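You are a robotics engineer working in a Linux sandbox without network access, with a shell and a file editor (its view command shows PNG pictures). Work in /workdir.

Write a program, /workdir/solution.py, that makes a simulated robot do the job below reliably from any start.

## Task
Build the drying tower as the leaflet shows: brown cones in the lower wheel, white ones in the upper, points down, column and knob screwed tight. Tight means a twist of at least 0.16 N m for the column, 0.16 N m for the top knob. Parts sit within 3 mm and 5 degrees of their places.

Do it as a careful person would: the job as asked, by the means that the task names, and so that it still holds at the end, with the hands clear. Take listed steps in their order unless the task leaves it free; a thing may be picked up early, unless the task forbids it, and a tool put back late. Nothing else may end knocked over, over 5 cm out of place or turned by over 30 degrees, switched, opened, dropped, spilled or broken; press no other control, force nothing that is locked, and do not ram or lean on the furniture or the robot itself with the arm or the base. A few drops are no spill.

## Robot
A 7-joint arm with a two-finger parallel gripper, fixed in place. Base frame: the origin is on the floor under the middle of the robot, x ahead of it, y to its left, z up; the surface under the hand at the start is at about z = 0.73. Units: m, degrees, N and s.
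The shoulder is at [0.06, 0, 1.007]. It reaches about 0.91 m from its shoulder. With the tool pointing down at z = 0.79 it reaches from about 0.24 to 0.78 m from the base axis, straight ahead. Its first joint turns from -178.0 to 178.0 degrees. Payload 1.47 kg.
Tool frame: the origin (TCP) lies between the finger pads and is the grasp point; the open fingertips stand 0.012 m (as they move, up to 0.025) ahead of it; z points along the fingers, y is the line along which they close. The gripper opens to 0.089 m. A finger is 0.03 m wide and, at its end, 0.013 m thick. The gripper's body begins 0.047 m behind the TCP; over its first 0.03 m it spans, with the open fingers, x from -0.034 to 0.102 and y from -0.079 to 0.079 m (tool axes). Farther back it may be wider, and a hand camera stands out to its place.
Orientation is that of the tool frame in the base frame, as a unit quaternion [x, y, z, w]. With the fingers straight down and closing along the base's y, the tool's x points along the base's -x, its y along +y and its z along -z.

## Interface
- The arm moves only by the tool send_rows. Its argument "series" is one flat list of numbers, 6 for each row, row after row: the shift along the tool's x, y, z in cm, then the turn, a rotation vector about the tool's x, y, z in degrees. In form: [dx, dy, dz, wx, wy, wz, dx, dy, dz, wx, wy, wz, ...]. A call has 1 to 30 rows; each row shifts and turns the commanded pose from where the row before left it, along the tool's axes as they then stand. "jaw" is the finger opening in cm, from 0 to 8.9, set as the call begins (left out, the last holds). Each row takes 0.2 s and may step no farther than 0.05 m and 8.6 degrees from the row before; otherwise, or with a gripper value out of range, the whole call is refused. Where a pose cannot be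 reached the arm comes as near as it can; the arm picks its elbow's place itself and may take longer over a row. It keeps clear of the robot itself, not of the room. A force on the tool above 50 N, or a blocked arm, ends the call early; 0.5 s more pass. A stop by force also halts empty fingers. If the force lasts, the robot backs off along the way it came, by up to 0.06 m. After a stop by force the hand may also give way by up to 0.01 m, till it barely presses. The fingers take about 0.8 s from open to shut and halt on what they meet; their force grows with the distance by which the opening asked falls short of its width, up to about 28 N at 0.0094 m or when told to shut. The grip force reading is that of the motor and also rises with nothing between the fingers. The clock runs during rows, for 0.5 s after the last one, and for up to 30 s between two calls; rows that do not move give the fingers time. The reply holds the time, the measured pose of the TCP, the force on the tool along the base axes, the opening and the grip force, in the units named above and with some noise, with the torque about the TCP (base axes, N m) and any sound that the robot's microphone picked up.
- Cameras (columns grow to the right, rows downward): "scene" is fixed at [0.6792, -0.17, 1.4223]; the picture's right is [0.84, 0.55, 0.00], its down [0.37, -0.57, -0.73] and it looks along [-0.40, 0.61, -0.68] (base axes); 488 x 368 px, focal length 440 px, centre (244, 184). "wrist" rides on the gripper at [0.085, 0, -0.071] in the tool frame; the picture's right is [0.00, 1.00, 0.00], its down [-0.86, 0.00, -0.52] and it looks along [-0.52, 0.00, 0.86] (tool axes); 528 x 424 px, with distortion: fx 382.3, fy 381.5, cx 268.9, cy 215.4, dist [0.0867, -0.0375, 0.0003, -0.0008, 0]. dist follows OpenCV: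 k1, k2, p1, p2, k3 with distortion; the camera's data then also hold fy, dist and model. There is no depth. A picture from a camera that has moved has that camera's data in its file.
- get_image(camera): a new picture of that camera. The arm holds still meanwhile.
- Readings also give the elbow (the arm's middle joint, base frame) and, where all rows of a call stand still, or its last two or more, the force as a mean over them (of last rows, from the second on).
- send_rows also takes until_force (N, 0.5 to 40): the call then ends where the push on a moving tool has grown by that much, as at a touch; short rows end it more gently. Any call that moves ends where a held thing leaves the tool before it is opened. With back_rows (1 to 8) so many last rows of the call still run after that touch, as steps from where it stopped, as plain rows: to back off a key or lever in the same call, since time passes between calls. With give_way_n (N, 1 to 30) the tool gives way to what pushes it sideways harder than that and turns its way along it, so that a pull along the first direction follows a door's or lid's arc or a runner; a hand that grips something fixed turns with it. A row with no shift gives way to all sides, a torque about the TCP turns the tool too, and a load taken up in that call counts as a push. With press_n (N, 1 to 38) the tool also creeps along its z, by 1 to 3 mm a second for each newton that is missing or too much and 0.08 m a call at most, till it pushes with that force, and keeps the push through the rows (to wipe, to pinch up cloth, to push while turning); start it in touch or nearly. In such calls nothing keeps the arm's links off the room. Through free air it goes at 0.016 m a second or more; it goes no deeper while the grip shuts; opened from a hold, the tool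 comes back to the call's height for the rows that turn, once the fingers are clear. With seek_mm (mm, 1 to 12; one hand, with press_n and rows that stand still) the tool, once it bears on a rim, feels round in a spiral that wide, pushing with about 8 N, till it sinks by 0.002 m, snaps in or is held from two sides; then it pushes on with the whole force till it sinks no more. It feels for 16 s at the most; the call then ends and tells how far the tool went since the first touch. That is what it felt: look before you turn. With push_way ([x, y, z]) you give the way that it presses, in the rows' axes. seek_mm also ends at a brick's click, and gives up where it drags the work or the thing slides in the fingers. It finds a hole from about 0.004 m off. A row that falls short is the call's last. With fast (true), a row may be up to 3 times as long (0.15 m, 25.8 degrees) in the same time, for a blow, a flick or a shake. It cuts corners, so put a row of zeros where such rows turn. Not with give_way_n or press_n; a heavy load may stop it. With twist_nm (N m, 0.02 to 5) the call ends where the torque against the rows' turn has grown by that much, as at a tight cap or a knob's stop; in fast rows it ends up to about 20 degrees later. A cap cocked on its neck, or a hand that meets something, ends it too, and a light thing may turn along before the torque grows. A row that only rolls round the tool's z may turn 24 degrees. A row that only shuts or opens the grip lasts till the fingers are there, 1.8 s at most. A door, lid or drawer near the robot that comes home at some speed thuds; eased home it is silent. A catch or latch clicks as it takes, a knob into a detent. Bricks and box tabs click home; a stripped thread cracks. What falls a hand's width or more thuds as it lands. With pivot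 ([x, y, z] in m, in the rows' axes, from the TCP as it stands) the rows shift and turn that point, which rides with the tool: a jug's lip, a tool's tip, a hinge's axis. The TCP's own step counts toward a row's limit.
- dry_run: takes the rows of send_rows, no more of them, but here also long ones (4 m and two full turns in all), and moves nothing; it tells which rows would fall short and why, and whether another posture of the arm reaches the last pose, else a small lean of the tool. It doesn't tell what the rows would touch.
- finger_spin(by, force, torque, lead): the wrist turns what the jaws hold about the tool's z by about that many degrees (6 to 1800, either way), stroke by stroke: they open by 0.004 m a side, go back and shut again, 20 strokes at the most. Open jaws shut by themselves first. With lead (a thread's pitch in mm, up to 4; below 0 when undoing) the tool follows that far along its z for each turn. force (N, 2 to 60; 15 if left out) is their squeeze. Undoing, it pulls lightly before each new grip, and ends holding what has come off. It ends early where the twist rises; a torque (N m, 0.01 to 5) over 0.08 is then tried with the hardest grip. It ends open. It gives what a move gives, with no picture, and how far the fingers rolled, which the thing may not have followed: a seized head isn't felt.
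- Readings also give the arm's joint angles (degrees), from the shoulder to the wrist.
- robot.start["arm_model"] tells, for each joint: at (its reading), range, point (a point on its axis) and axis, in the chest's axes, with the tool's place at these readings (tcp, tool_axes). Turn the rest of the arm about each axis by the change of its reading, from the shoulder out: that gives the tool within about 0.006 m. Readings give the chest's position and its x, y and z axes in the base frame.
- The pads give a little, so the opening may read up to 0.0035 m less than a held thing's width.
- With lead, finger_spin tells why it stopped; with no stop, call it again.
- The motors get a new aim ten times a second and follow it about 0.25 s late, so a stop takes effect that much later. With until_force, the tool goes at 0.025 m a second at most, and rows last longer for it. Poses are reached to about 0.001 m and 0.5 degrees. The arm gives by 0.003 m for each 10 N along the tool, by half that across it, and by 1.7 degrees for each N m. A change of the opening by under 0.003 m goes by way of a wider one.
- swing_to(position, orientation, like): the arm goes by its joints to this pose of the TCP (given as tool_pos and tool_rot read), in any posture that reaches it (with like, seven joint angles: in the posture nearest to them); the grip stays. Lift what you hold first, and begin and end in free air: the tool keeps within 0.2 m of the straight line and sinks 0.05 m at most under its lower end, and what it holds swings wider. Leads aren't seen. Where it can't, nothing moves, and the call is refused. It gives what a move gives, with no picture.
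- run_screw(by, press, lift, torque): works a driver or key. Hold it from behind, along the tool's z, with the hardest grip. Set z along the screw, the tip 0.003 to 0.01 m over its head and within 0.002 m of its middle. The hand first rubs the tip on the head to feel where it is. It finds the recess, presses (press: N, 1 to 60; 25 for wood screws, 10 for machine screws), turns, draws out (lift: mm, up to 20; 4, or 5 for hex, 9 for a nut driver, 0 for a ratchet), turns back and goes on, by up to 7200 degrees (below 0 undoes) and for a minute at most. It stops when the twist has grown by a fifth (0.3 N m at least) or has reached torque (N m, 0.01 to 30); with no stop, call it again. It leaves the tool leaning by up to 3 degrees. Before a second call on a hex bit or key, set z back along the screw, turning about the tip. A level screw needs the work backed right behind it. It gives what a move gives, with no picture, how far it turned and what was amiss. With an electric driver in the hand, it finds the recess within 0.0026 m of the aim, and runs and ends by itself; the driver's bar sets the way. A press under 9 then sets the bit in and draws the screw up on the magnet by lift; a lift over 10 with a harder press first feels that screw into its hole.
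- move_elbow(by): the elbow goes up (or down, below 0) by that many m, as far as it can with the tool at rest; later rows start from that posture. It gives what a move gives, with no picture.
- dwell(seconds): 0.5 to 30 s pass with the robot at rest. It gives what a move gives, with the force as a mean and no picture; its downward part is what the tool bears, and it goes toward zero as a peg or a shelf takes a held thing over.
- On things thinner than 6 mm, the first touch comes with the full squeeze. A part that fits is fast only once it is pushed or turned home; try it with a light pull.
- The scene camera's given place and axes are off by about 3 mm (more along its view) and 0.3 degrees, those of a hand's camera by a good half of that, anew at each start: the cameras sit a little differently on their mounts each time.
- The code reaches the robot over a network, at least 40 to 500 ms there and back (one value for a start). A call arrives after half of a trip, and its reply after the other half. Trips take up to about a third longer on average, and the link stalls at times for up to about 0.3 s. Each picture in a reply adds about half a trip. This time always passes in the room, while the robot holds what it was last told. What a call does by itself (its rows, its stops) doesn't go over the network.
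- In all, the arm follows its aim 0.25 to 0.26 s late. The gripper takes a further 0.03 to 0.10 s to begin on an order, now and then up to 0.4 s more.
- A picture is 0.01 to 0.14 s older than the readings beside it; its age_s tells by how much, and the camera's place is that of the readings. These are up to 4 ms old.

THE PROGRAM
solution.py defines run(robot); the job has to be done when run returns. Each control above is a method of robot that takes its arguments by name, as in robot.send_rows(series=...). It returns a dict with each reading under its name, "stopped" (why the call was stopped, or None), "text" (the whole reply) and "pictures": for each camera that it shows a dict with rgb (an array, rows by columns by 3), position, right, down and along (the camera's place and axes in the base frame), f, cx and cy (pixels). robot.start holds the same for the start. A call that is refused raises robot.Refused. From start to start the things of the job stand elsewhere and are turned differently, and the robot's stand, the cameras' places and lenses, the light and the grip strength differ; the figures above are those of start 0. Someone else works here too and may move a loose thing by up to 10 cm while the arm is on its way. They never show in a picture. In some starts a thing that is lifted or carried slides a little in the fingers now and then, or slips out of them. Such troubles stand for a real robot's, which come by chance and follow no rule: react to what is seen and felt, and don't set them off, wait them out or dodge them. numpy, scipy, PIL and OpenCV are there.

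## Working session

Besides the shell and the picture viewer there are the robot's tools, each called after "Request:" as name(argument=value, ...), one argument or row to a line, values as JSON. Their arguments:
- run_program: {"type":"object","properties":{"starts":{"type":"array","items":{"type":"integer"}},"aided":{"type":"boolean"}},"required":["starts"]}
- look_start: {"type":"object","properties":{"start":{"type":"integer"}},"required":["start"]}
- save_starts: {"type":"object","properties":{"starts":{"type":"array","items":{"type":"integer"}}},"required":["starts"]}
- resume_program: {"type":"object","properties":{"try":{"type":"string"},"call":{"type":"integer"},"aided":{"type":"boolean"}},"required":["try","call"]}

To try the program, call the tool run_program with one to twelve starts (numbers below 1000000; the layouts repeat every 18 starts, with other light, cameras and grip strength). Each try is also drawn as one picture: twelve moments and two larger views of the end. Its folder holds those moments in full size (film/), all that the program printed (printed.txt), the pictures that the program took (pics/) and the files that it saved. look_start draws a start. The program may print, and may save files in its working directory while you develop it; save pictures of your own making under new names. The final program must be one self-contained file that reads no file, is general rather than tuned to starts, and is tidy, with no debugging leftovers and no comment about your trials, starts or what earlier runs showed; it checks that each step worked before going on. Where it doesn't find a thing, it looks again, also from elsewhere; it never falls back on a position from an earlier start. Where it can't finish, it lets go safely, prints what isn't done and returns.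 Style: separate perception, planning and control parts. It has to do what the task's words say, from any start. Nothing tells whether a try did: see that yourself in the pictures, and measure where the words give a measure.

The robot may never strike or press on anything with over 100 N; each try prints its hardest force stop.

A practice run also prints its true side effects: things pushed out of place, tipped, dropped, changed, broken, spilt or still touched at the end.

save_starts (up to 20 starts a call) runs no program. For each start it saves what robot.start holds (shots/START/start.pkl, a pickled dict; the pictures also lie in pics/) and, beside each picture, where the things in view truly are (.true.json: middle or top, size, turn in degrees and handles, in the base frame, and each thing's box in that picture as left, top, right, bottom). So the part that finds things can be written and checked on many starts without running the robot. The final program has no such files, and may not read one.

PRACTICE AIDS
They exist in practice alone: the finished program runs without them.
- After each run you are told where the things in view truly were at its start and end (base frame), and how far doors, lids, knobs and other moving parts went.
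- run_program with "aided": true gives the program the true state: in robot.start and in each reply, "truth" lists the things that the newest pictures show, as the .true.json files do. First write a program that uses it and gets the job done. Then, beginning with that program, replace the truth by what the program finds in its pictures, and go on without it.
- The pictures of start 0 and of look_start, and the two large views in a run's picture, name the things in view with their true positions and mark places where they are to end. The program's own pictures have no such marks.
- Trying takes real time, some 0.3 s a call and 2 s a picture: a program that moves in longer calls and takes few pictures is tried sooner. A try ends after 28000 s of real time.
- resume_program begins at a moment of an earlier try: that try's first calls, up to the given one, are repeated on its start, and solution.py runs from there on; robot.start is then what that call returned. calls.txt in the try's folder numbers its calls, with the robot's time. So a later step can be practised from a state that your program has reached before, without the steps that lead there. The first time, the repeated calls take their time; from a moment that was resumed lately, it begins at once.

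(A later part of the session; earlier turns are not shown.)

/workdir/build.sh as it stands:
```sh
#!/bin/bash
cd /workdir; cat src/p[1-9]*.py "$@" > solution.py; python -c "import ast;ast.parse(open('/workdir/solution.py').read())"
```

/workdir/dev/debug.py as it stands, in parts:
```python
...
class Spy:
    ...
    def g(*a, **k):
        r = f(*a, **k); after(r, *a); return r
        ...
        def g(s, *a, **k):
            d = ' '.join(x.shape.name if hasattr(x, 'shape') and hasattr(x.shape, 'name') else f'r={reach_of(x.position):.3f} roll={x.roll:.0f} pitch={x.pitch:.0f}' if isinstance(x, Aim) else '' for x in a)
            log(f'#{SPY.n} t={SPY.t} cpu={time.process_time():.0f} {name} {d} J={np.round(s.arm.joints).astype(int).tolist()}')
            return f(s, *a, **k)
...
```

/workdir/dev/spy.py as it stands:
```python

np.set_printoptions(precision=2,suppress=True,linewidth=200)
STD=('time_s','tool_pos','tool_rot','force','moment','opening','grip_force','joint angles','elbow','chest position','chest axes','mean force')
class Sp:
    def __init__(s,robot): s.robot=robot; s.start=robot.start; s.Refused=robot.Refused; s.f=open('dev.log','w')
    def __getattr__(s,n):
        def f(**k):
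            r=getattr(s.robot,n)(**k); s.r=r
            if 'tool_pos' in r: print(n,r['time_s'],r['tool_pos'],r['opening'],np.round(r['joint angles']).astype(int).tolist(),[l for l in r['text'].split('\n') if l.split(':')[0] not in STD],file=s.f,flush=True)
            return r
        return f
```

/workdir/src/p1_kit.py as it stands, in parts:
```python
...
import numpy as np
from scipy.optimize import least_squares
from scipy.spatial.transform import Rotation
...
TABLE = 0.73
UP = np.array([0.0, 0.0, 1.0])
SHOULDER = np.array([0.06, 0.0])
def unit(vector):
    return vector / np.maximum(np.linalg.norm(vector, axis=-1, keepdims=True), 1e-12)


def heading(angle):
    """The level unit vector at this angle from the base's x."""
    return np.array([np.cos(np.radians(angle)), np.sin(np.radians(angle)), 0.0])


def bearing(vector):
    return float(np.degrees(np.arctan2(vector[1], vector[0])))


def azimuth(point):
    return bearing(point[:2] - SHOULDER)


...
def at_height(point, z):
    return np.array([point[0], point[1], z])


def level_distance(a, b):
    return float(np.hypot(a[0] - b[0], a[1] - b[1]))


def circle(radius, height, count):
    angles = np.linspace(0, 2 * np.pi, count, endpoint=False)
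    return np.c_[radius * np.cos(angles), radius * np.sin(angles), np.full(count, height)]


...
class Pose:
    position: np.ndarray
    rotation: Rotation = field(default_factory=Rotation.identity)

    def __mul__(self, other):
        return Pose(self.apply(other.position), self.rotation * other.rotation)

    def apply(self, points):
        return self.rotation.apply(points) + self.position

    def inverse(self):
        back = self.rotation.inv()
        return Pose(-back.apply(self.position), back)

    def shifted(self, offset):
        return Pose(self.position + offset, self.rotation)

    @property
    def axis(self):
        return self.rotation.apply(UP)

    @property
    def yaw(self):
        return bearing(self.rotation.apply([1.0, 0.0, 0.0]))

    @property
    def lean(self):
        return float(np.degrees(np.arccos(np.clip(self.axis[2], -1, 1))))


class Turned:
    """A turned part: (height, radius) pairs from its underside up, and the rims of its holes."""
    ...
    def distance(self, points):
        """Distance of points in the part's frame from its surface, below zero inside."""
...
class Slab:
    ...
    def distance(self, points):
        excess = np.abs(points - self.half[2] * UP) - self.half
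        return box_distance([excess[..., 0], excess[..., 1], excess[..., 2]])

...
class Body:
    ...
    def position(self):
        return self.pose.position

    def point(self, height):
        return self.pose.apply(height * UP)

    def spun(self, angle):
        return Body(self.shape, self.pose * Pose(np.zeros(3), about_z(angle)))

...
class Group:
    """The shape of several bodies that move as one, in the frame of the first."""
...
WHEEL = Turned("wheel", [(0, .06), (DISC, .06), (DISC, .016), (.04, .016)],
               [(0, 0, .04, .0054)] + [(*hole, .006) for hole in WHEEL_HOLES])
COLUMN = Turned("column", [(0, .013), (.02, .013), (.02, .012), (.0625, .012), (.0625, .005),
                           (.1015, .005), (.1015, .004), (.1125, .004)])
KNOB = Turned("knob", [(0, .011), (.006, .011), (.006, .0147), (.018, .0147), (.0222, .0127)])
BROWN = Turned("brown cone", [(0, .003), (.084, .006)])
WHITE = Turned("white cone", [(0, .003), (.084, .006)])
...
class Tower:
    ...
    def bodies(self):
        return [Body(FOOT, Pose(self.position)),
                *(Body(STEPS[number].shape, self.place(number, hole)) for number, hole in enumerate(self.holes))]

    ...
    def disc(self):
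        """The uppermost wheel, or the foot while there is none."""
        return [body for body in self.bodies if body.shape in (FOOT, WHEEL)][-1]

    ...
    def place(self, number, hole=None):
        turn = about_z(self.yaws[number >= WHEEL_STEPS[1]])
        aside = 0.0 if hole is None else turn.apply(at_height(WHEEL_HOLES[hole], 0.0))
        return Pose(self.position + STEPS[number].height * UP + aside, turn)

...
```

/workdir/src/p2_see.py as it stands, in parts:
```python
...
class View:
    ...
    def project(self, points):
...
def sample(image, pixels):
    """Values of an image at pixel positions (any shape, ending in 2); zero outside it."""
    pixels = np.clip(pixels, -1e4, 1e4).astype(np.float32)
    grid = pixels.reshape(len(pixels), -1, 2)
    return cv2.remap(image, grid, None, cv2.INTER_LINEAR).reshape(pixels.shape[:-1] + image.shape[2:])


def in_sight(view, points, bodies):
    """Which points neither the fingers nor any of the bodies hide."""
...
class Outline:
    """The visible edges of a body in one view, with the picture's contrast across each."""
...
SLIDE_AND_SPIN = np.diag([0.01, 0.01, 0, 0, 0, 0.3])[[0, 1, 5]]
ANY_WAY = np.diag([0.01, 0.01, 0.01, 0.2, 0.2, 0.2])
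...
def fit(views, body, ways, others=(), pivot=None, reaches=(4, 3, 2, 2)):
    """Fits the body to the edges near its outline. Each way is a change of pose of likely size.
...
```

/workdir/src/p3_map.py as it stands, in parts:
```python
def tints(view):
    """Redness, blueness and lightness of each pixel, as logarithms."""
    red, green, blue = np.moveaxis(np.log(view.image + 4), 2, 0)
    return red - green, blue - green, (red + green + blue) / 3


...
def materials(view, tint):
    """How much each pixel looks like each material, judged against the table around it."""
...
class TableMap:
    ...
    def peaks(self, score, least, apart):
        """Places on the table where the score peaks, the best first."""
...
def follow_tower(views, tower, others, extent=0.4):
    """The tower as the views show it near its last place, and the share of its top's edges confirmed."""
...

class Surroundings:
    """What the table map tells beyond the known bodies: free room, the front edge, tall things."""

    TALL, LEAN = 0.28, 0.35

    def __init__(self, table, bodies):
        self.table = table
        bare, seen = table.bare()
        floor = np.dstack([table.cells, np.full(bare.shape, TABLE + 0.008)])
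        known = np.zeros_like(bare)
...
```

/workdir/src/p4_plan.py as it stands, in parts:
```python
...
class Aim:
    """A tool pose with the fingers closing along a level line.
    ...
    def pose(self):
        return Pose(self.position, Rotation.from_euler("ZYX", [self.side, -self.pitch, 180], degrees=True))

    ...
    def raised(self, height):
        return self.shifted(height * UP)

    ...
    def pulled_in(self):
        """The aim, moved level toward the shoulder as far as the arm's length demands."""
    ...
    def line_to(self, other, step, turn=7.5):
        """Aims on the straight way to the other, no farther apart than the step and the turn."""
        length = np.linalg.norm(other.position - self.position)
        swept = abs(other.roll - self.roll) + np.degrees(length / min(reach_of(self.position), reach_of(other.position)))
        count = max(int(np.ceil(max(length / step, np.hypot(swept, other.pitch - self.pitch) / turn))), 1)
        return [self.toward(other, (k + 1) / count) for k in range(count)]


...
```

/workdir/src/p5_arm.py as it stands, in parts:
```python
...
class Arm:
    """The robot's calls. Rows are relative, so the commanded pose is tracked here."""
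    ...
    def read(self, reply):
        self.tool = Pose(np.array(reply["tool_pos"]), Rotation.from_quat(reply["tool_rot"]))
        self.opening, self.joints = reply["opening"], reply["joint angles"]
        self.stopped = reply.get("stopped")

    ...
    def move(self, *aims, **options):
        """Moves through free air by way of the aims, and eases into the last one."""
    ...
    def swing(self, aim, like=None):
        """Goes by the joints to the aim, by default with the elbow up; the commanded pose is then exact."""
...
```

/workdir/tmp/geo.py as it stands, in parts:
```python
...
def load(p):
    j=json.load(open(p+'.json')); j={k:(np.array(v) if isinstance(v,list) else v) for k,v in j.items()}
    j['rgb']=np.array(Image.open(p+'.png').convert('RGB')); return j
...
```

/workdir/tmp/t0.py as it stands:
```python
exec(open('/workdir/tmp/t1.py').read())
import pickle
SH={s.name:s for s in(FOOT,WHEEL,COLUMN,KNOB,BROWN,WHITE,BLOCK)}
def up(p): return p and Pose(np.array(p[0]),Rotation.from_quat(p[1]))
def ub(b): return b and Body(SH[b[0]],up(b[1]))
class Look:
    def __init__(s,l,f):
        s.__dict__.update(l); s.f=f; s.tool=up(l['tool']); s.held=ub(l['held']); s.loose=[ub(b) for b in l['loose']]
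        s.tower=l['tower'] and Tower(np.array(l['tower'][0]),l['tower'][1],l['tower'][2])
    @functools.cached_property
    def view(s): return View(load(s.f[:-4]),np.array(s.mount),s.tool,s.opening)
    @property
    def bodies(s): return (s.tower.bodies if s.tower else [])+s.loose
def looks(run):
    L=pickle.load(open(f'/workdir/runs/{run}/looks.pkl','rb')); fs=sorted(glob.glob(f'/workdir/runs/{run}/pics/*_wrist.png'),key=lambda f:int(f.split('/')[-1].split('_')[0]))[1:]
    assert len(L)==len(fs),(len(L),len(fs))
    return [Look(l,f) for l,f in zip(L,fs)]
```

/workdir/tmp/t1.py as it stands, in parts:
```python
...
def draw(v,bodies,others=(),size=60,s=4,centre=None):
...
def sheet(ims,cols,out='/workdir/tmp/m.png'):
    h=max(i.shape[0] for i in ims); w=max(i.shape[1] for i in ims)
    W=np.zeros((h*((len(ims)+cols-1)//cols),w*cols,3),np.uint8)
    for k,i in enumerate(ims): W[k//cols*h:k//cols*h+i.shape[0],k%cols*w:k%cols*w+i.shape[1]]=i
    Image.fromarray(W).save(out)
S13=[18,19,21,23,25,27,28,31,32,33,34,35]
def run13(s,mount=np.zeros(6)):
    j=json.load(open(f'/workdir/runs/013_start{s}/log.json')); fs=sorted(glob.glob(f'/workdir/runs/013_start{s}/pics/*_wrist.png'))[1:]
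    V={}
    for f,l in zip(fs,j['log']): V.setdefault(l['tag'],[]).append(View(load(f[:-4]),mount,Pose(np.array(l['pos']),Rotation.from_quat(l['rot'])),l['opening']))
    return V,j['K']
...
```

View /workdir/runs/019_start5/film.png

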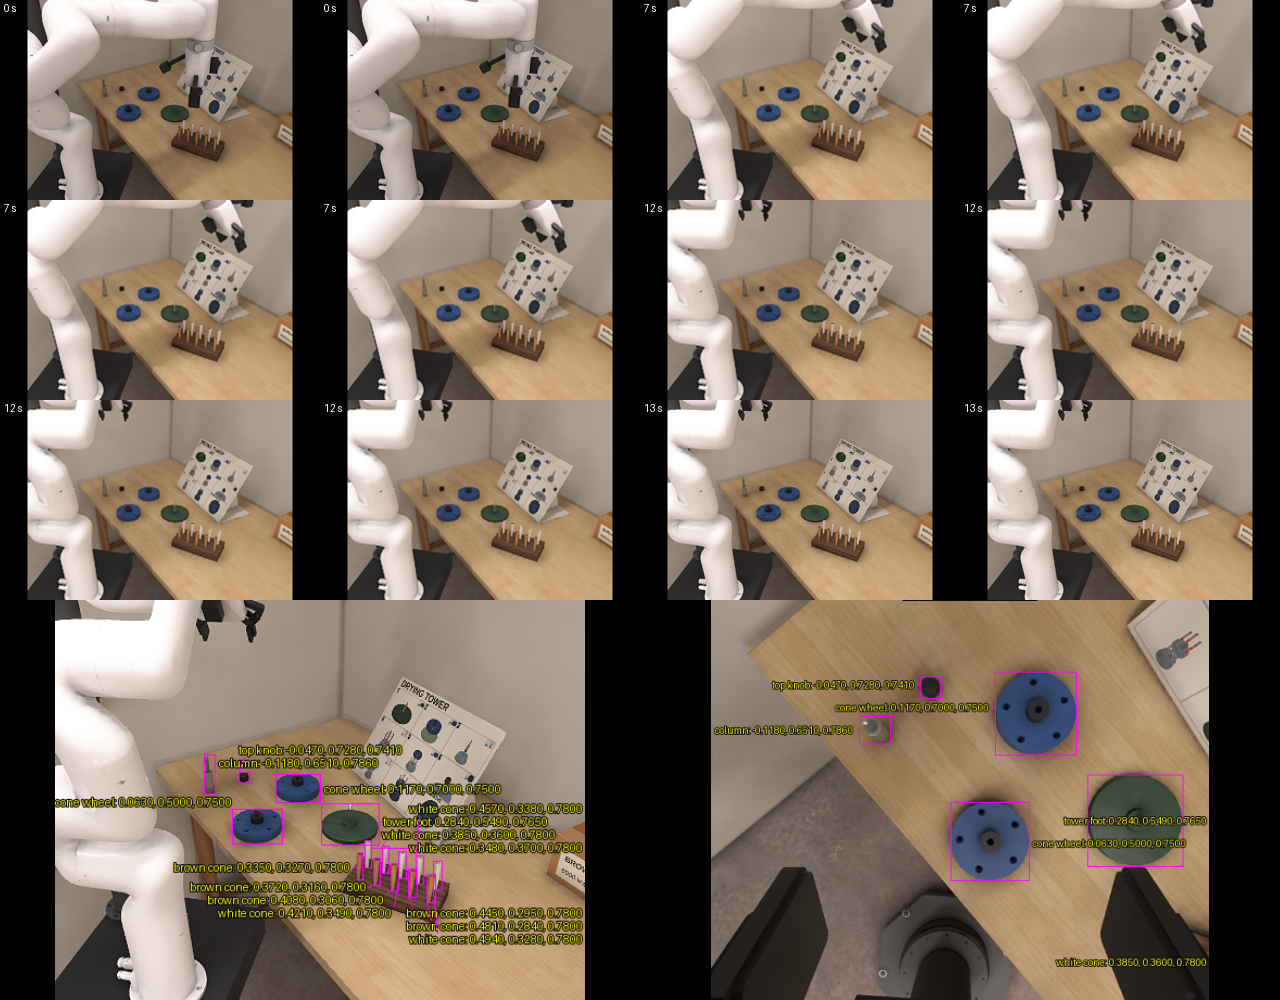

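```bash
cd /workdir; cat > tmp/t21.py <<'E'
exec(open('/workdir/tmp/t0.py').read())
L=looks('019_start8'); l=[l for l in L if 149<l.n<168][0]
car=[Body(l.held.shape,l.tool*l.held.pose)]
T,sh=follow_tower([l.view],l.tower,l.loose+car); print(sh,(T.position-l.tower.position)*1e3)
ims=[]
for t in (l.tower,T):
    top=Body(Group([t.disc,*t.cones]),t.disc.pose); oth=[b for b in t.bodies if b is not t.disc and b not in t.cones]+car
    ims.append(draw(l.view,[top],oth,size=150,s=2)); print(fit([l.view],top,SLIDE_AND_SPIN,oth)[1])
sheet(ims,2)
R=[]
for r in ['013_start%d'%s for s in S13]:
    s=int(r[9:]); V,K=run13(s); c=load(f'/workdir/runs/{r}/pics/000_scene'); eye,along=np.array(c['position']),np.array(c['along'])
    m=azimuth(eye+along*(TABLE-eye[2])/along[2]); a=[azimuth(np.array(t['centre']))-m for n in K if n not in('leaflet',) and ('cone' in n or n in('column','top knob','tower foot')) for t in K[n]]
    R.append((round(m),round(min(a)),round(max(a))))
print(R)
E
python tmp/t21.py
```

```text
0.40267425775527954 [-0.8 -2.9  0. ]
0.3554314374923706
0.40779927372932434
[(64, -42, 28), (42, -23, 34), (74, -41, 25), (67, -33, 38), (64, -24, 39), (10, -29, 52), (18, -47, 43), (44, -31, 50), (60, -32, 20), (70, -34, 16), (29, -56, 26), (51, -31, 42)]
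```

View /workdir/tmp/m.png

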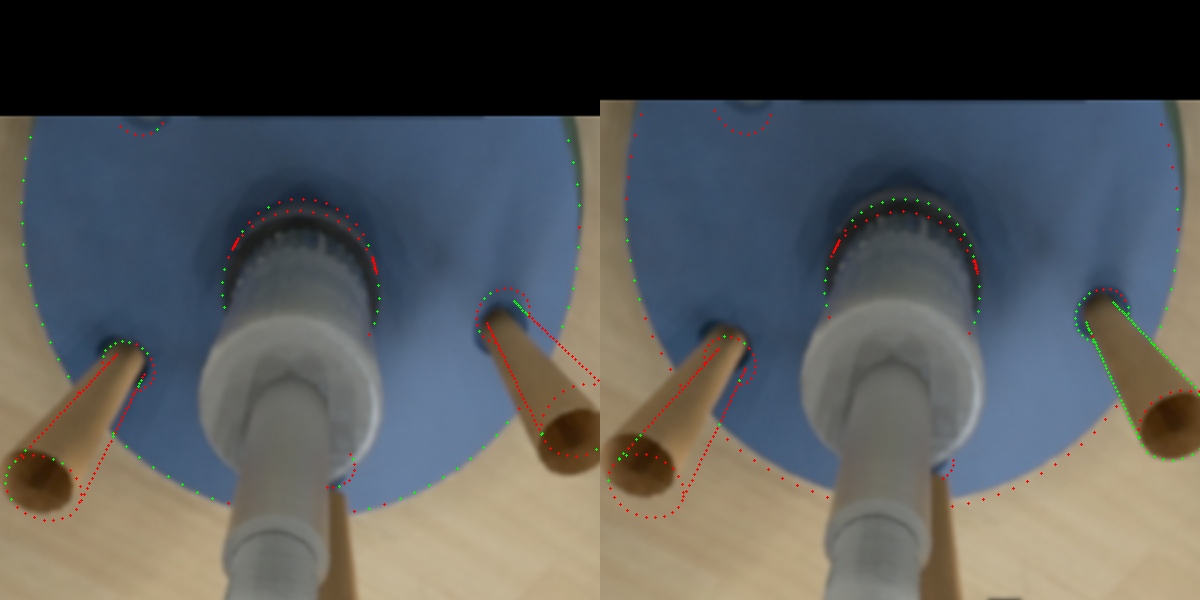

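```bash
cd /workdir; cat > dev/exp4.py <<'E'
def run(robot):
    r = Sp(robot); A = Arm(r)
    here = A.aim
    A.move(*(aim.pulled_in() for aim in here.line_to(here.raised(1.15 - here.position[2]), 0.035)))
    for az in (94, 105, 115, 120, 124, 130, 60, 0, -30):
        aim = Aim(at_height(SHOULDER, 1.2) + 0.52 * heading(az), 0.0, 31.0)
        try: A.swing(aim)
        except Setback as e:
            print(az, e, file=r.f)
            rows = A.commanded.inverse() * aim.pose
            print(robot.dry_run(series=[*map(float, rows.position * 100), *map(float, rows.rotation.as_rotvec(degrees=True))])['text'], file=r.f, flush=True)
E
./build.sh dev/spy.py dev/exp4.py
```

```text
(no output)
```

Request:
run_program(
  starts=[5],
)

```text
start 5: the program ran to its end; ended at 20 s after 12 calls; force stops 0; side effects: none; picture: runs/020_start5/film.png
truly, at the start (base frame, m): tower foot middle [0.284, 0.549, 0.765], turned -69.0 degrees; cone wheel middle [0.063, 0.5, 0.75], turned 110.0 degrees; cone wheel middle [0.117, 0.7, 0.75], turned 29.0 degrees; brown cone middle [0.335, 0.327, 0.78], turned -16.0 degrees; brown cone middle [0.372, 0.316, 0.78], turned -16.0 degrees; brown cone middle [0.408, 0.306, 0.78], turned -16.0 degrees; brown cone middle [0.445, 0.295, 0.78], turned -16.0 degrees; brown cone middle [0.481, 0.284, 0.78], turned -16.0 degrees; white cone middle [0.348, 0.37, 0.78], turned -16.0 degrees; white cone middle [0.385, 0.36, 0.78], turned -16.0 degrees; white cone middle [0.421, 0.349, 0.78], turned -16.0 degrees; white cone middle [0.457, 0.338, 0.78], turned -16.0 degrees; white cone middle [0.494, 0.328, 0.78], turned -16.0 degrees; column middle [-0.118, 0.651, 0.786], turned -61.0 degrees; top knob middle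 [-0.047, 0.728, 0.741], turned 102.0 degrees; carrying block middle [0.415, 0.327, 0.745], turned -16.0 degrees
truly, at the end (base frame, m): tower foot middle [0.284, 0.549, 0.765], turned -69.0 degrees; cone wheel middle [0.063, 0.5, 0.75], turned 110.0 degrees; cone wheel middle [0.117, 0.7, 0.75], turned 29.0 degrees; brown cone middle [0.335, 0.327, 0.78], turned -16.0 degrees; brown cone middle [0.372, 0.316, 0.78], turned -16.0 degrees; brown cone middle [0.408, 0.306, 0.78], turned -16.0 degrees; brown cone middle [0.445, 0.295, 0.78], turned -16.0 degrees; white cone middle [0.348, 0.37, 0.78], turned -16.0 degrees; white cone middle [0.385, 0.36, 0.78], turned -16.0 degrees; white cone middle [0.421, 0.349, 0.78], turned -16.0 degrees; column middle [-0.118, 0.651, 0.786], turned -61.0 degrees; top knob middle [-0.047, 0.728, 0.741], turned 102.0 degrees
```

```bash
cd /workdir; cut -c1-220 runs/020_start5/dev.log; python - <<'E'
import pickle
d=pickle.load(open('shots/5/start.pkl','rb')); 
for j in d['arm_model']['joints'] if 'joints' in d['arm_model'] else d['arm_model'].items(): print(j)
E
```

```text
send_rows 1.7 [0.3974, 0.141, 1.149] 0.0886 [75, -27, -38, 106, -16, 96, -141] ["joints allow a turn about the tool's z of: [340.0, -90.0]"]
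swing_to 5.5 [0.0233, 0.5191, 1.1992] 0.0886 [90, -13, 3, 105, 1, 57, -1] []
swing_to 7.5 [-0.0732, 0.5025, 1.1997] 0.0886 [99, -14, 5, 105, 2, 57, -1] []
swing_to 8.7 [-0.1599, 0.4711, 1.1993] 0.0886 [112, -14, 3, 105, 1, 57, -1] []
swing_to 10.0 [-0.1994, 0.4505, 1.1996] 0.0886 [113, -14, 6, 105, 2, 57, -1] []
124 the robot refused a call: it found no way there; nothing moved
every row is in reach
130 the robot refused a call: it found no way there; nothing moved
every row is in reach
swing_to 14.4 [0.3187, 0.451, 1.2001] 0.0886 [59, -14, 1, 105, 0, 57, 0] []
swing_to 17.3 [0.5796, 0.0017, 1.1997] 0.0886 [2, -13, -1, 105, 0, 58, 0] []
swing_to 19.7 [0.5111, -0.2587, 1.2001] 0.0886 [-28, -13, -2, 105, 0, 58, 0] []
('at', [74.62, -30.31, -39.05, 118.76, -18.59, 85.88, -139.02])
('range', [[-175.0, 175.0], [-116.0, 118.0], [-175.0, 175.0], [-3.0, 181.0], [-175.0, 175.0], [-95.0, 178.0], [-175.0, 175.0]])
('point', [[0.06, 0.0, 0.0], [0.06, 0.0, 0.0], [0.0208, -0.1426, 0.2529], [0.062, -0.1174, 0.2735], [0.34, 0.0915, 0.3222], [0.34, 0.0915, 0.3222], [0.3974, 0.1413, 0.2252]])
('axis', [[0.0, 0.0, 1.0], [-0.9642, 0.2653, 0.0], [-0.1339, -0.4866, 0.8633], [-0.6044, 0.7305, 0.318], [0.7529, 0.6542, -0.0718], [-0.6559, 0.7548, 0.0001], [0.0, 0.0001, -1.0]])
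('slides', [False, False, False, False, False, False, False])
('tcp', [0.3974, 0.1413, 0.0754])
('tool_axes', [[-1.0, -0.0002, 0.0], [-0.0002, 1.0, 0.0001], [0.0, 0.0001, -1.0]])
```

```bash
cd /workdir; cat > tmp/falls.py <<'E'
exec(open('/workdir/tmp/t0.py').read())
NM={'top knob':KNOB,'cone wheel':WHEEL,'column':COLUMN,'brown cone':BROWN,'white cone':WHITE}
def falls(runs):
    for r in runs:
        L=looks(r)
        for i,l in enumerate(L):
            if hasattr(l,'target'):
                j=i-4
                while L[j].tag[-1]=='survey': j-=1
                yield (r,l.n),l.target,L[i-3:i+1],L[j+1:i-3]
R19=['019_start%d'%s for s in (2,3,8,9)]
def crop(v,c,size=70,s=1.5):
    u=np.round(v.project(np.array(c))).astype(int)-size
    M=np.float32([[s,0,-u[0]*s],[0,s,-u[1]*s]]); return cv2.warpAffine((255*(v.image/255)**.7).astype(np.uint8),M,(int(2*size*s),)*2,flags=cv2.INTER_CUBIC)
E
cat > tmp/t22.py <<'E'
exec(open('/workdir/tmp/falls.py').read())
ims=[]
for key,t,C,S in falls(R19):
    if t['tilt']<10: continue
    print(key,t['name'],t['tilt'],len(S))
    for l in (C[0],C[1]):
        ims.append(crop(l.view,t['centre'],*((35,3) if t['name']=='top knob' else (70,1.5))))
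sheet(ims,6)
E
python tmp/t22.py
```

```text
('019_start2', 230) brown cone 88 4
('019_start2', 291) top knob 180 4
('019_start2', 338) white cone 57 4
('019_start3', 283) white cone 20 4
('019_start3', 365) white cone 112 4
('019_start8', 364) white cone 79 4
('019_start8', 451) white cone 88 4
('019_start8', 500) white cone 90 4
('019_start8', 565) white cone 88 4
('019_start9', 180) brown cone 88 4
('019_start9', 236) top knob 180 4
('019_start9', 332) white cone 79 4
```

View /workdir/tmp/m.png

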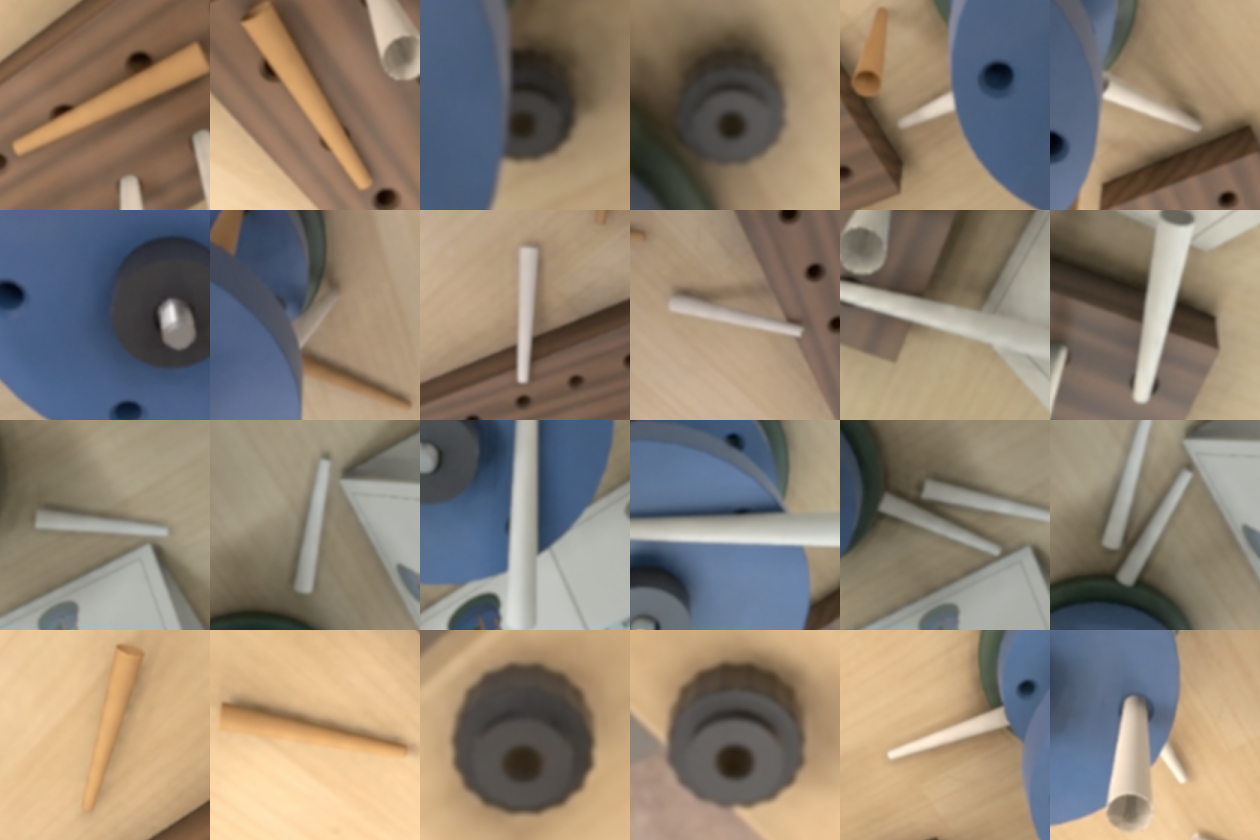

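```bash
cd /workdir; python - <<'E'
s=open('src/p1_kit.py').read()
s=s.replace('''KNOB = Turned("knob", [(0, .011), (.006, .011), (.006, .0147), (.018, .0147), (.0222, .0127)])''',
'''KNOB = Turned("knob", [(0, .011), (.006, .011), (.006, .0147), (.018, .0147), (.0222, .0127)], [(0, 0, 0, .0042)])''')
s=s.replace('''    def spun(self, angle):
''','''    @property
    def middle(self):
        return self.point(self.shape.height / 2)

    @staticmethod
    def along(shape, middle, axis):
        """The body that has its middle at this place and its axis this way."""
        lean = np.degrees(np.arccos(np.clip(axis[2], -1, 1)))
        turn = Rotation.from_euler("ZY", [bearing(axis), lean], degrees=True)
        return Body(shape, Pose(middle - shape.height / 2 * axis, turn))

    def spun(self, angle):
''')
open('src/p1_kit.py','w').write(s)
s=open('src/p3_map.py').read()
s=s.replace('''class Surroundings:
''','''MATERIALS = {WHEEL: "blue", COLUMN: "pale", KNOB: "black", BROWN: "brown", WHITE: "pale"}


def depth_map(view, bodies):
    """For each pixel, the distance to the nearest of the bodies."""
    depth = np.full(view.clear.shape, 9.0, np.float32)
    for body in bodies:
        points = body.pose.apply(body.shape.skin)
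        points = points[(points - view.eye) @ view.axes[:, 2] > 0.03]
        distances = np.linalg.norm(points - view.eye, axis=1)
        for k in np.argsort(-distances):
            pixel = tuple(map(int, np.round(view.project(points[k]))))
            if not 0 <= pixel[1] < depth.shape[0] or not 0 <= pixel[0] < depth.shape[1]:
                continue
            size = int(0.004 * view.focal[0] / distances[k]) + 1
            patch = depth[max(pixel[1] - size, 0):pixel[1] + size + 1, max(pixel[0] - size, 0):pixel[0] + size + 1]
            np.minimum(patch, distances[k], out=patch)
    return depth


class Cloud:
    """The evidence for a part's material in each cell of the space around a place.

    A view speaks for a cell or against it, unless a known body hides it or looks the same.
    """

    HEIGHT = 0.23

    def __init__(self, views, tint, shape, bodies, place, span, cell):
        self.shape, self.cell = shape, cell
        self.corner = at_height(place - span, TABLE - cell / 2)
        ticks = [np.arange(0, size, cell) for size in (2 * span, 2 * span, self.HEIGHT)]
        self.cells = self.corner + np.stack(np.meshgrid(*ticks, indexing="ij"), axis=-1)
        flat = self.cells.reshape(len(ticks[0]), -1, 3)
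        alike = [body for body in bodies if MATERIALS.get(body.shape) == MATERIALS[shape]]
        votes, voters = np.zeros((2, *flat.shape[:2]))
        for view in views:
            pixels = view.project(flat)
            telling = view.clear * (depth_map(view, alike) > 5)
            seen = np.linalg.norm(flat - view.eye, axis=-1) < sample(depth_map(view, bodies) * telling, pixels) + 0.006
            votes += seen * (sample(materials(view, tint)[MATERIALS[shape]], pixels) - 0.6)
            voters += seen
        self.evidence = (votes / (voters + 1)).reshape(self.cells.shape[:3]) / 0.4
        for body in bodies:
            low, high = (self.index(body.middle + side * (body.shape.radius + body.shape.height / 2)) for side in (-1, 1))
            box = tuple(slice(a, b + 1) for a, b in zip(low, high))
            self.evidence[box][body.distance(self.cells[box]) < 0] = -1
        self.evidence[:, :, 0] = -1

    def index(self, points):
        cell = np.clip(np.round((points - self.corner) / self.cell).astype(int), 0, np.array(self.cells.shape[:3]) - 1)
        return tuple(np.moveaxis(cell, -1, 0))

    def guesses(self, count):
        """The poses in which the part holds the most evidence, each with that evidence; the best first."""
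        skin = self.shape.skin[::max(len(self.shape.skin) // 60, 1)]
        core = (skin - self.shape.height / 2 * UP) * [0.6, 0.6, 0.9]
        rank = np.arange(400) + 0.5
        axes = np.array([np.sqrt(1 - z * z) * heading(137.508 * k) + z * UP for k, z in enumerate(1 - rank / 400)])
        offsets = np.array([Body.along(self.shape, UP, axis).pose.rotation.apply(core) for axis in axes])
        ...


class Surroundings:
''')
open('tmp/p3_try.py','w').write(s)
E
echo
```

```text
(no output)
```

```bash
cd /workdir; python - <<'E'
s=open('src/p3_map.py').read()
s=s.replace('''class Surroundings:
''','''MATERIALS = {WHEEL: "blue", COLUMN: "pale", KNOB: "black", BROWN: "brown", WHITE: "pale"}


def disc_kernel(radius):
    return cv2.getStructuringElement(cv2.MORPH_ELLIPSE, (2 * int(np.clip(radius, 1, 80)) + 1,) * 2)


def depth_map(view, bodies):
    """For each pixel, the distance to the nearest of the bodies; far where there is none."""
    depth = np.full(view.clear.shape, 9.0, np.float32)
    for body in bodies:
        points = body.pose.apply(body.shape.skin)
        points = points[sample(np.ones_like(depth), view.project(points)) > 0.99]
        if len(points):
            distances, own = np.linalg.norm(points - view.eye, axis=1), np.full_like(depth, 9.0)
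            np.minimum.at(own, tuple(view.project(points).astype(int).T[::-1]), distances)
            depth = np.minimum(depth, cv2.erode(own, disc_kernel(0.005 * view.focal[0] / np.median(distances))))
    return depth


class Cloud:
    """The evidence for a part's material in each cell of the space around a place.

    A view speaks for a cell or against it, unless a known body hides the cell
    or the material shows there anyway: on a known body, or on something too large.
    """

    HEIGHT = 0.23

    def __init__(self, views, tint, shape, bodies, place, span, cell):
        self.shape, self.cell = shape, cell
        self.corner = at_height(place - span, TABLE - cell / 2)
        ticks = [np.arange(0, size, cell) for size in (2 * span, 2 * span, self.HEIGHT)]
        self.cells = self.corner + np.stack(np.meshgrid(*ticks, indexing="ij"), axis=-1)
        flat = self.cells.reshape(len(ticks[0]), -1, 3).astype(np.float32)
        alike = [body for body in bodies if MATERIALS.get(body.shape) == MATERIALS[shape]]
        votes, voters = np.zeros((2, *flat.shape[:2]))
        for view in views:
            material, pixels = materials(view, tint)[MATERIALS[shape]], view.project(flat)
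            size = 1.8 * shape.radius * view.focal[0] / np.linalg.norm(view.eye - place)
            large = cv2.morphologyEx(cv2.blur(material, (5, 5)), cv2.MORPH_OPEN, disc_kernel(size)) > 0.4
            telling = view.clear * (depth_map(view, alike) > 5) * ~large
            depths = sample(depth_map(view, bodies), pixels) + 0.006
            seen = sample(telling, pixels) * (np.linalg.norm(flat - view.eye, axis=-1) < depths)
            votes += seen * (sample(material, pixels) - 0.6) / 0.4
            voters += seen
        self.evidence = (votes / (voters + 1)).reshape(self.cells.shape[:3])
        for body in bodies:
            low, high = (self.index(body.middle + k * (body.shape.radius + body.shape.height / 2)) for k in (-1, 1))
            box = tuple(slice(a, b + 1) for a, b in zip(low, high))
            self.evidence[box][body.distance(self.cells[box]) < 0] = -1
        self.evidence[:, :, 0] = -1

    def index(self, points):
        cell = np.round((points - self.corner) / self.cell).astype(int)
        return tuple(np.moveaxis(np.clip(cell, 0, np.array(self.cells.shape[:3]) - 1), -1, 0))

    def support(self, middles, axes):
        """The mean evidence inside the part, for poses given by its middle and its axis."""
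        skin = self.shape.skin[::len(self.shape.skin) // 50 + 1]
        core = (skin - self.shape.height / 2 * UP) * [0.7, 0.7, 0.9]
        across = unit(np.cross(axes, [0.6, 0.8, 1e-3]))
        offsets = core @ np.stack([across, np.cross(axes, across), axes], axis=-2)
        return self.evidence[self.index(middles[..., None, :] + offsets)].mean(axis=-1)

    def guesses(self, count):
        """Unlike poses in which the part holds the most evidence, each with that evidence; the best first."""
        dice = np.random.default_rng(0)
        smooth = gaussian_filter(np.maximum(self.evidence, 0), self.shape.radius / self.cell / 2)
        tops = (smooth == maximum_filter(smooth, 3)) | (dice.random(smooth.shape) < 0.1)
        seeds = self.cells[tops][np.argsort(-smooth[tops])[:300]]
        axes = unit(dice.normal(size=(400, 3)))
        values = np.array([self.support(seed, axes) for seed in seeds])
        best = np.argsort(-values.max(axis=1))[:100]
        middles, axes, rows = seeds[best], axes[values[best].argmax(axis=1)], np.arange(len(best))
        for size in np.geomspace(1.0, 0.1, 14):
            along, *aside = np.moveaxis(dice.normal(size=(len(best), 40, 1, 7)) * size * (np.arange(40) > 0)[:, None, None], -1, 0)
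            trial_middles = middles[:, None] + along * axes[:, None] * self.shape.height / 6 + 0.004 * np.dstack(aside[:3])
            trial_axes = unit(axes[:, None] + 0.15 * np.dstack(aside[3:]))
            values = self.support(trial_middles, trial_axes)
            middles, axes = (trials[rows, values.argmax(axis=1)] for trials in (trial_middles, trial_axes))
        found = []
        for value, middle, axis in sorted(zip(values.max(axis=1), middles, axes), key=lambda item: -item[0]):
            if all(np.linalg.norm(middle - body.middle) > 0.012 or abs(axis @ body.pose.axis) < 0.95 for _, body in found):
                found.append((float(value), Body.along(self.shape, middle, axis)))
        return found[:count]


def find_fallen(views, tint, shape, bodies, place):
    """The part near this place in any pose, from close views, and how sure that is."""
    best = (None, 0.0)
    for evidence, guess in Cloud(views, tint, shape, bodies, place, 0.11, 0.0025).guesses(4):
        axes = [guess.pose.axis]
        if shape is KNOB:
            axes = [UP, *(heading(angle) for angle in range(0, 180, 30))]
        for axis in (side * axis for axis in axes for side in (1, -1)):
            body, edges = fit(views, Body.along(shape, guess.middle, axis), ANY_WAY * 0.5, bodies, guess.middle, (6, 4, 3, 2))
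            if edges * min(evidence / 0.25, 1) > best[1]:
                best = (body, edges * min(evidence / 0.25, 1))
            if DEBUG: print('     ', '%.2f %.2f' % (evidence, edges), body.middle * 1e3, round(body.pose.lean))
    return best


class Surroundings:
''')
open('src/p3_map.py','w').write(s)
s=open('src/p1_kit.py').read()
s=s.replace("from scipy.optimize","from scipy.ndimage import gaussian_filter, maximum_filter\nfrom scipy.optimize")
open('src/p1_kit.py','w').write(s)
E
cat > tmp/t23.py <<'E'
exec(open('/workdir/tmp/falls.py').read())
DEBUG=len(sys.argv)>1
ims=[]
for key,t,C,S in falls(R19):
    if DEBUG and str(key[1]) not in sys.argv[1:]: continue
    sh=NM[t['name']]; l=C[0]; c=np.array(t['centre']); t0=time.time()
    G=Cloud([x.view for x in S],l.tint,sh,l.bodies,at_height(c+[.05,-.04,0],.78),0.26,0.004).guesses(5); t1=time.time()
    V=[x.view for x in C]
    b,sure=find_fallen(V,l.tint,sh,l.bodies,c+[.005,.005,0])
    print(key[0][4:],key[1],sh.name,t['tilt'],'| wide',' '.join('%.2f:%.0f'%(e,1e3*np.linalg.norm(g.middle-c)) for e,g in G),'| %.2f'%sure,b and ((b.middle-c)*1e3,round(b.pose.lean)),'%.0f %.0f s'%(t1-t0,time.time()-t1))
E
python tmp/t23.py
```

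```text
start2 141 brown cone 0 | wide 0.47:5 0.47:15 0.46:393 0.46:399 0.46:409 | 0.81 (array([-1.2, -0.1,  1.4]), 0) 3 2 s
start2 230 brown cone 88 | wide 0.48:118 0.46:210 0.43:196 0.42:171 0.42:157 | 0.86 (array([-81.2,  86.9,   8. ]), 0) 2 2 s
start2 291 knob 180 | wide 0.63:8 0.63:3 0.61:6 0.61:3 0.60:4 | 0.68 (array([-1.1, -0.5,  2.4]), 179) 2 7 s
start2 338 white cone 57 | wide 0.52:193 0.52:194 0.52:188 0.50:306 0.50:182 | 0.77 (array([-1. , -0.5,  0.7]), 57) 2 2 s
start2 417 white cone 0 | wide 0.53:18 0.50:319 0.50:310 0.50:329 0.50:226 | 0.22 (array([-161.6,  -89.8,   48.3]), 91) 2 2 s
start3 121 brown cone 0 | wide 0.55:8 0.50:208 0.50:232 0.44:109 0.41:143 | 0.83 (array([-0.4, -0.8,  1.7]), 0) 2 2 s
start3 190 brown cone 5 | wide 0.32:65 0.28:82 0.27:96 0.26:116 0.25:175 | 0.29 (array([142.6,  29.8, 127.1]), 89) 2 2 s
start3 248 knob 0 | wide 0.65:4 0.64:4 0.50:305 0.50:304 0.50:305 | 0.81 (array([-0.7, -0.6,  0.3]), 1) 2 6 s
start3 283 white cone 20 | wide 0.67:291 0.66:289 0.61:287 0.58:296 0.58:292 | 0.74 (array([-0.5, -0.7,  0.9]), 19) 2 2 s
start3 365 white cone 112 | wide 0.68:175 0.62:178 0.61:174 0.59:183 0.58:174 | 0.83 (array([ 0.1, -0.1,  0.8]), 112) 2 2 s
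start8 119 brown cone 0 | wide 0.27:214 0.12:23 0.10:67 0.09:188 0.09:35 | 0.80 (array([ 0.1, -0.9,  1.4]), 0) 2 2 s
start8 203 brown cone 0 | wide 0.44:9 0.40:11 0.36:39 0.36:25 0.31:56 | 0.74 (array([ 0.2, -0.7,  1.1]), 0) 1 2 s
start8 251 brown cone 0 | wide 0.45:93 0.38:95 0.32:100 0.31:186 0.31:175 | 0.84 (array([ 0.4, -0.5,  0.3]), 0) 2 2 s
start8 311 knob 0 | wide 0.60:2 0.60:4 0.60:3 0.50:225 0.48:224 | 0.78 (array([ 0.1, -0.6,  0.3]), 1) 2 6 s
start8 364 white cone 79 | wide 0.64:200 0.61:206 0.58:199 0.57:78 0.55:199 | 0.37 (array([-51.5,  90.3, -31.3]), 94) 2 2 s
start8 451 white cone 88 | wide 0.67:425 0.62:3 0.60:201 0.58:186 0.58:322 | 0.82 (array([ 0. , -2.2,  0.6]), 88) 2 2 s
start8 500 white cone 90 | wide 0.63:175 0.61:181 0.60:166 0.59:163 0.58:175 | 0.81 (array([-0.1, -1. ,  1. ]), 90) 2 2 s
start8 565 white cone 88 | wide 0.66:170 0.63:6 0.63:33 0.62:176 0.60:171 | 0.93 (array([ 15.6, -78. , 150.1]), 91) 2 2 s
start9 109 brown cone 0 | wide 0.47:12 0.38:137 0.36:124 0.32:1 0.30:165 | 0.86 (array([0.3, 0.3, 1. ]), 0) 1 2 s
start9 180 brown cone 88 | wide 0.51:118 0.36:214 0.35:204 0.28:192 0.27:185 | 0.77 (array([55. , 89.4, 38. ]), 0) 1 2 s
start9 236 knob 180 | wide 0.50:310 0.50:320 0.50:297 0.49:286 0.49:283 | 0.77 (array([ 0.3, -0.1,  0.3]), 2) 2 6 s
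start9 332 white cone 79 | wide 0.64:289 0.62:259 0.60:290 0.59:259 0.59:293 | 0.30 (array([-123.6,   65.9,  244.6]), 33) 2 2 s
```

```bash
cd /workdir; cat > tmp/t24.py <<'E'
exec(open('/workdir/tmp/falls.py').read())
ims=[]
for key,t,C,S in falls(R19):
    if key[1] not in (364,332,180): continue
    sh=NM[t['name']]; l=C[0]; c=np.array(t['centre'])
    G=Cloud([x.view for x in S],l.tint,sh,l.bodies,at_height(c+[.05,-.04,0],.78),0.26,0.004).guesses(5)
    s=min(S,key=lambda x:level_distance(x.view.eye,c))
    for v in (s.view,C[0].view,C[2].view):
        m=materials(v,l.tint)[MATERIALS[sh]]; im=(255*(v.image/255)**.7*0.7); im[...,1]+=m*75; im[...,2]+=m*75*(sh is BROWN); im=im.clip(0,255).astype(np.uint8).copy()
        for e,g in G: cv2.line(im,*[tuple(map(int,v.project(g.point(h)))) for h in (0,sh.height)],(255,0,0),1)
        cv2.circle(im,tuple(map(int,v.project(c))),4,(255,0,255),1)
        ims.append(cv2.resize(im,None,fx=.8,fy=.8,interpolation=cv2.INTER_AREA))
sheet(ims,3)
E
python tmp/t24.py
```

```text
(no output)
```

View /workdir/tmp/m.png

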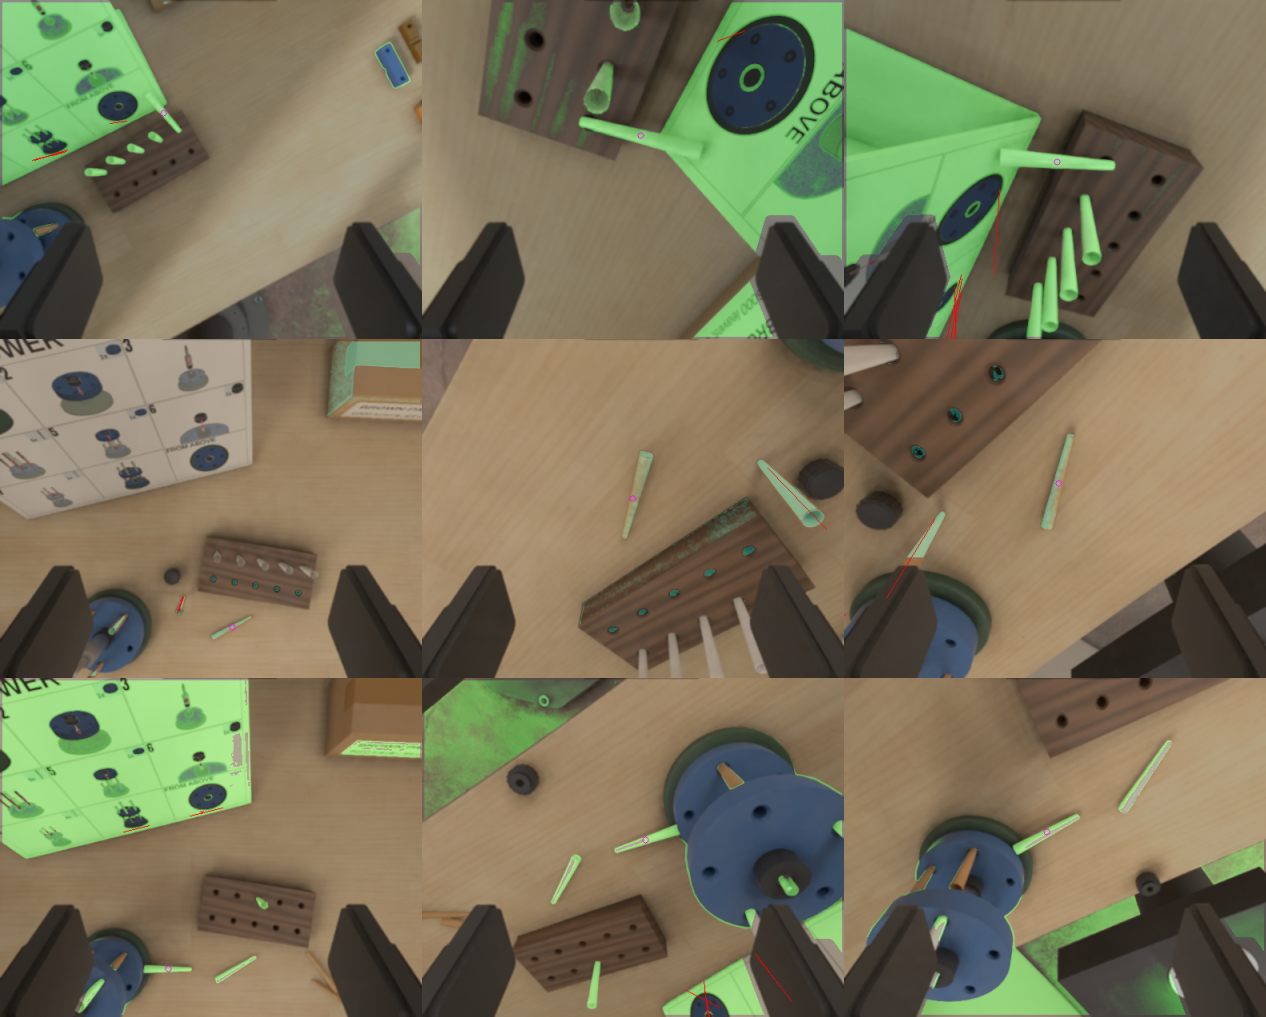

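```bash
cd /workdir; cat > tmp/t25.py <<'E'
exec(open('/workdir/tmp/falls.py').read())
# ground truth poses: fit from truth centre with many axes
GT={}
for key,t,C,S in falls(R19):
    sh=NM[t['name']]; l=C[0]; c=np.array(t['centre']); V=[x.view for x in C]; tl=np.radians(t['tilt'])
    best=None
    H=[Body.along(sh,c+[0,-.0005,.0007],np.sin(tl)*heading(a)+np.cos(tl)*UP) for a in range(0,360,5 if 8<t['tilt']<170 else 360)]
    def q(b):
        o=[Outline(v,b,(),1) for v in V[:4]]; return sum((x.peaks()[1]).sum() for x in o if len(x.local))
    H=sorted(H,key=lambda b:-q(b))[:3]
    b,e=max((fit(V,h,ANY_WAY*.3,l.bodies,c,(4,3,2)) for h in H),key=lambda r:r[1]); GT[key]=(b.shape.name,(b.position.tolist(),b.pose.rotation.as_quat().tolist()))
    if sh is KNOB: continue
    out=[]
    for W in (V,[x.view for x in S]):
        vals=[];raw=[]
        for v in W:
            P=b.pose.apply(np.outer(np.linspace(.015,.075,12),UP)); P=P[in_sight(v,P,l.bodies)]
            if len(P): r,bl,li=tints(v); px=v.project(P); vals+=list(np.c_[sample(r,px)-l.tint[0],sample(bl,px)-l.tint[1]]); raw+=list(sample(v.image,px))
        vals=np.array(vals)
        if len(vals): out.append('r-b '+str(np.round(100*np.percentile(vals[:,0]-vals[:,1],[10,50,90])))+' rgb '+str(np.round(np.median(raw,axis=0))))
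    print(key[0][9:],key[1],sh.name[:5],t['tilt'],'%.2f'%e,*out,np.round(100*np.array(l.tint)))
pickle.dump(GT,open('/workdir/tmp/gt19.pkl','wb'))
E
python tmp/t25.py
```

```text
2 141 brown 0 0.81 r-b [44. 48. 53.] rgb [157. 102.  54.] r-b [45. 71. 86.] rgb [89. 53. 23.] [ 21. -34.]
2 230 brown 88 0.93 r-b [38. 40. 42.] rgb [187. 126.  70.] r-b [32. 35. 38.] rgb [191. 130.  76.] [ 21. -34.]
2 338 white 57 0.77 r-b [-60. -33. -30.] rgb [192. 172. 151.] r-b [-118.  -37.  -32.] rgb [210. 191. 168.] [ 21. -34.]
2 417 white 0 0.79 r-b [-33. -29. -20.] rgb [217. 195. 165.] r-b [-29. -26. -17.] rgb [174. 152. 129.] [ 21. -34.]
3 121 brown 0 0.84 r-b [43. 46. 53.] rgb [120.  78.  46.] r-b [ 41.  45. 108.] rgb [113.  74.  44.] [ 19. -27.]
3 190 brown 5 0.42 r-b [30. 37. 45.] rgb [106.  71.  42.] r-b [24. 30. 33.] rgb [92. 62. 39.] [ 19. -27.]
3 283 white 20 0.75 r-b [-126.  -27.  -18.] rgb [146. 132. 119.] r-b [-32. -28. -22.] rgb [139. 123. 110.] [ 19. -27.]
3 365 white 112 0.83 r-b [-35. -33. -32.] rgb [176. 163. 154.] r-b [-34. -34. -32.] rgb [190. 176. 166.] [ 19. -27.]
8 119 brown 0 0.80 r-b [34. 45. 55.] rgb [117.  79.  52.] r-b [24. 42. 93.] rgb [83. 58. 35.] [ 13. -28.]
8 203 brown 0 0.74 r-b [40. 45. 57.] rgb [141.  97.  54.] r-b [27. 48. 92.] rgb [89. 61. 34.] [ 13. -28.]
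8 251 brown 0 0.84 r-b [36. 45. 51.] rgb [95. 69. 39.] r-b [23. 40. 81.] rgb [87. 63. 39.] [ 13. -28.]
8 364 white 79 0.83 r-b [-34. -31. -28.] rgb [195. 192. 177.] r-b [-31. -29. -28.] rgb [187. 181. 164.] [ 13. -28.]
8 451 white 88 0.82 r-b [-41. -38. -36.] rgb [145. 147. 140.] r-b [-39. -36. -35.] rgb [140. 141. 131.] [ 13. -28.]
8 500 white 90 0.81 r-b [-38. -36. -33.] rgb [170. 169. 159.] r-b [-38. -35. -34.] rgb [156. 157. 148.] [ 13. -28.]
8 565 white 88 0.78 r-b [-108.  -37.  -31.] rgb [132. 133. 124.] r-b [-37. -35. -31.] rgb [135. 136. 128.] [ 13. -28.]
9 109 brown 0 0.87 r-b [42. 44. 49.] rgb [174. 110.  58.] r-b [41. 43. 89.] rgb [149.  95.  50.] [ 24. -38.]
9 180 brown 88 0.57 r-b [31. 32. 35.] rgb [217. 149.  82.] r-b [26. 28. 33.] rgb [199. 138.  78.] [ 24. -38.]
9 332 white 79 0.85 r-b [-59. -38. -35.] rgb [241. 218. 189.] r-b [-62. -36. -35.] rgb [214. 189. 163.] [ 24. -38.]
```

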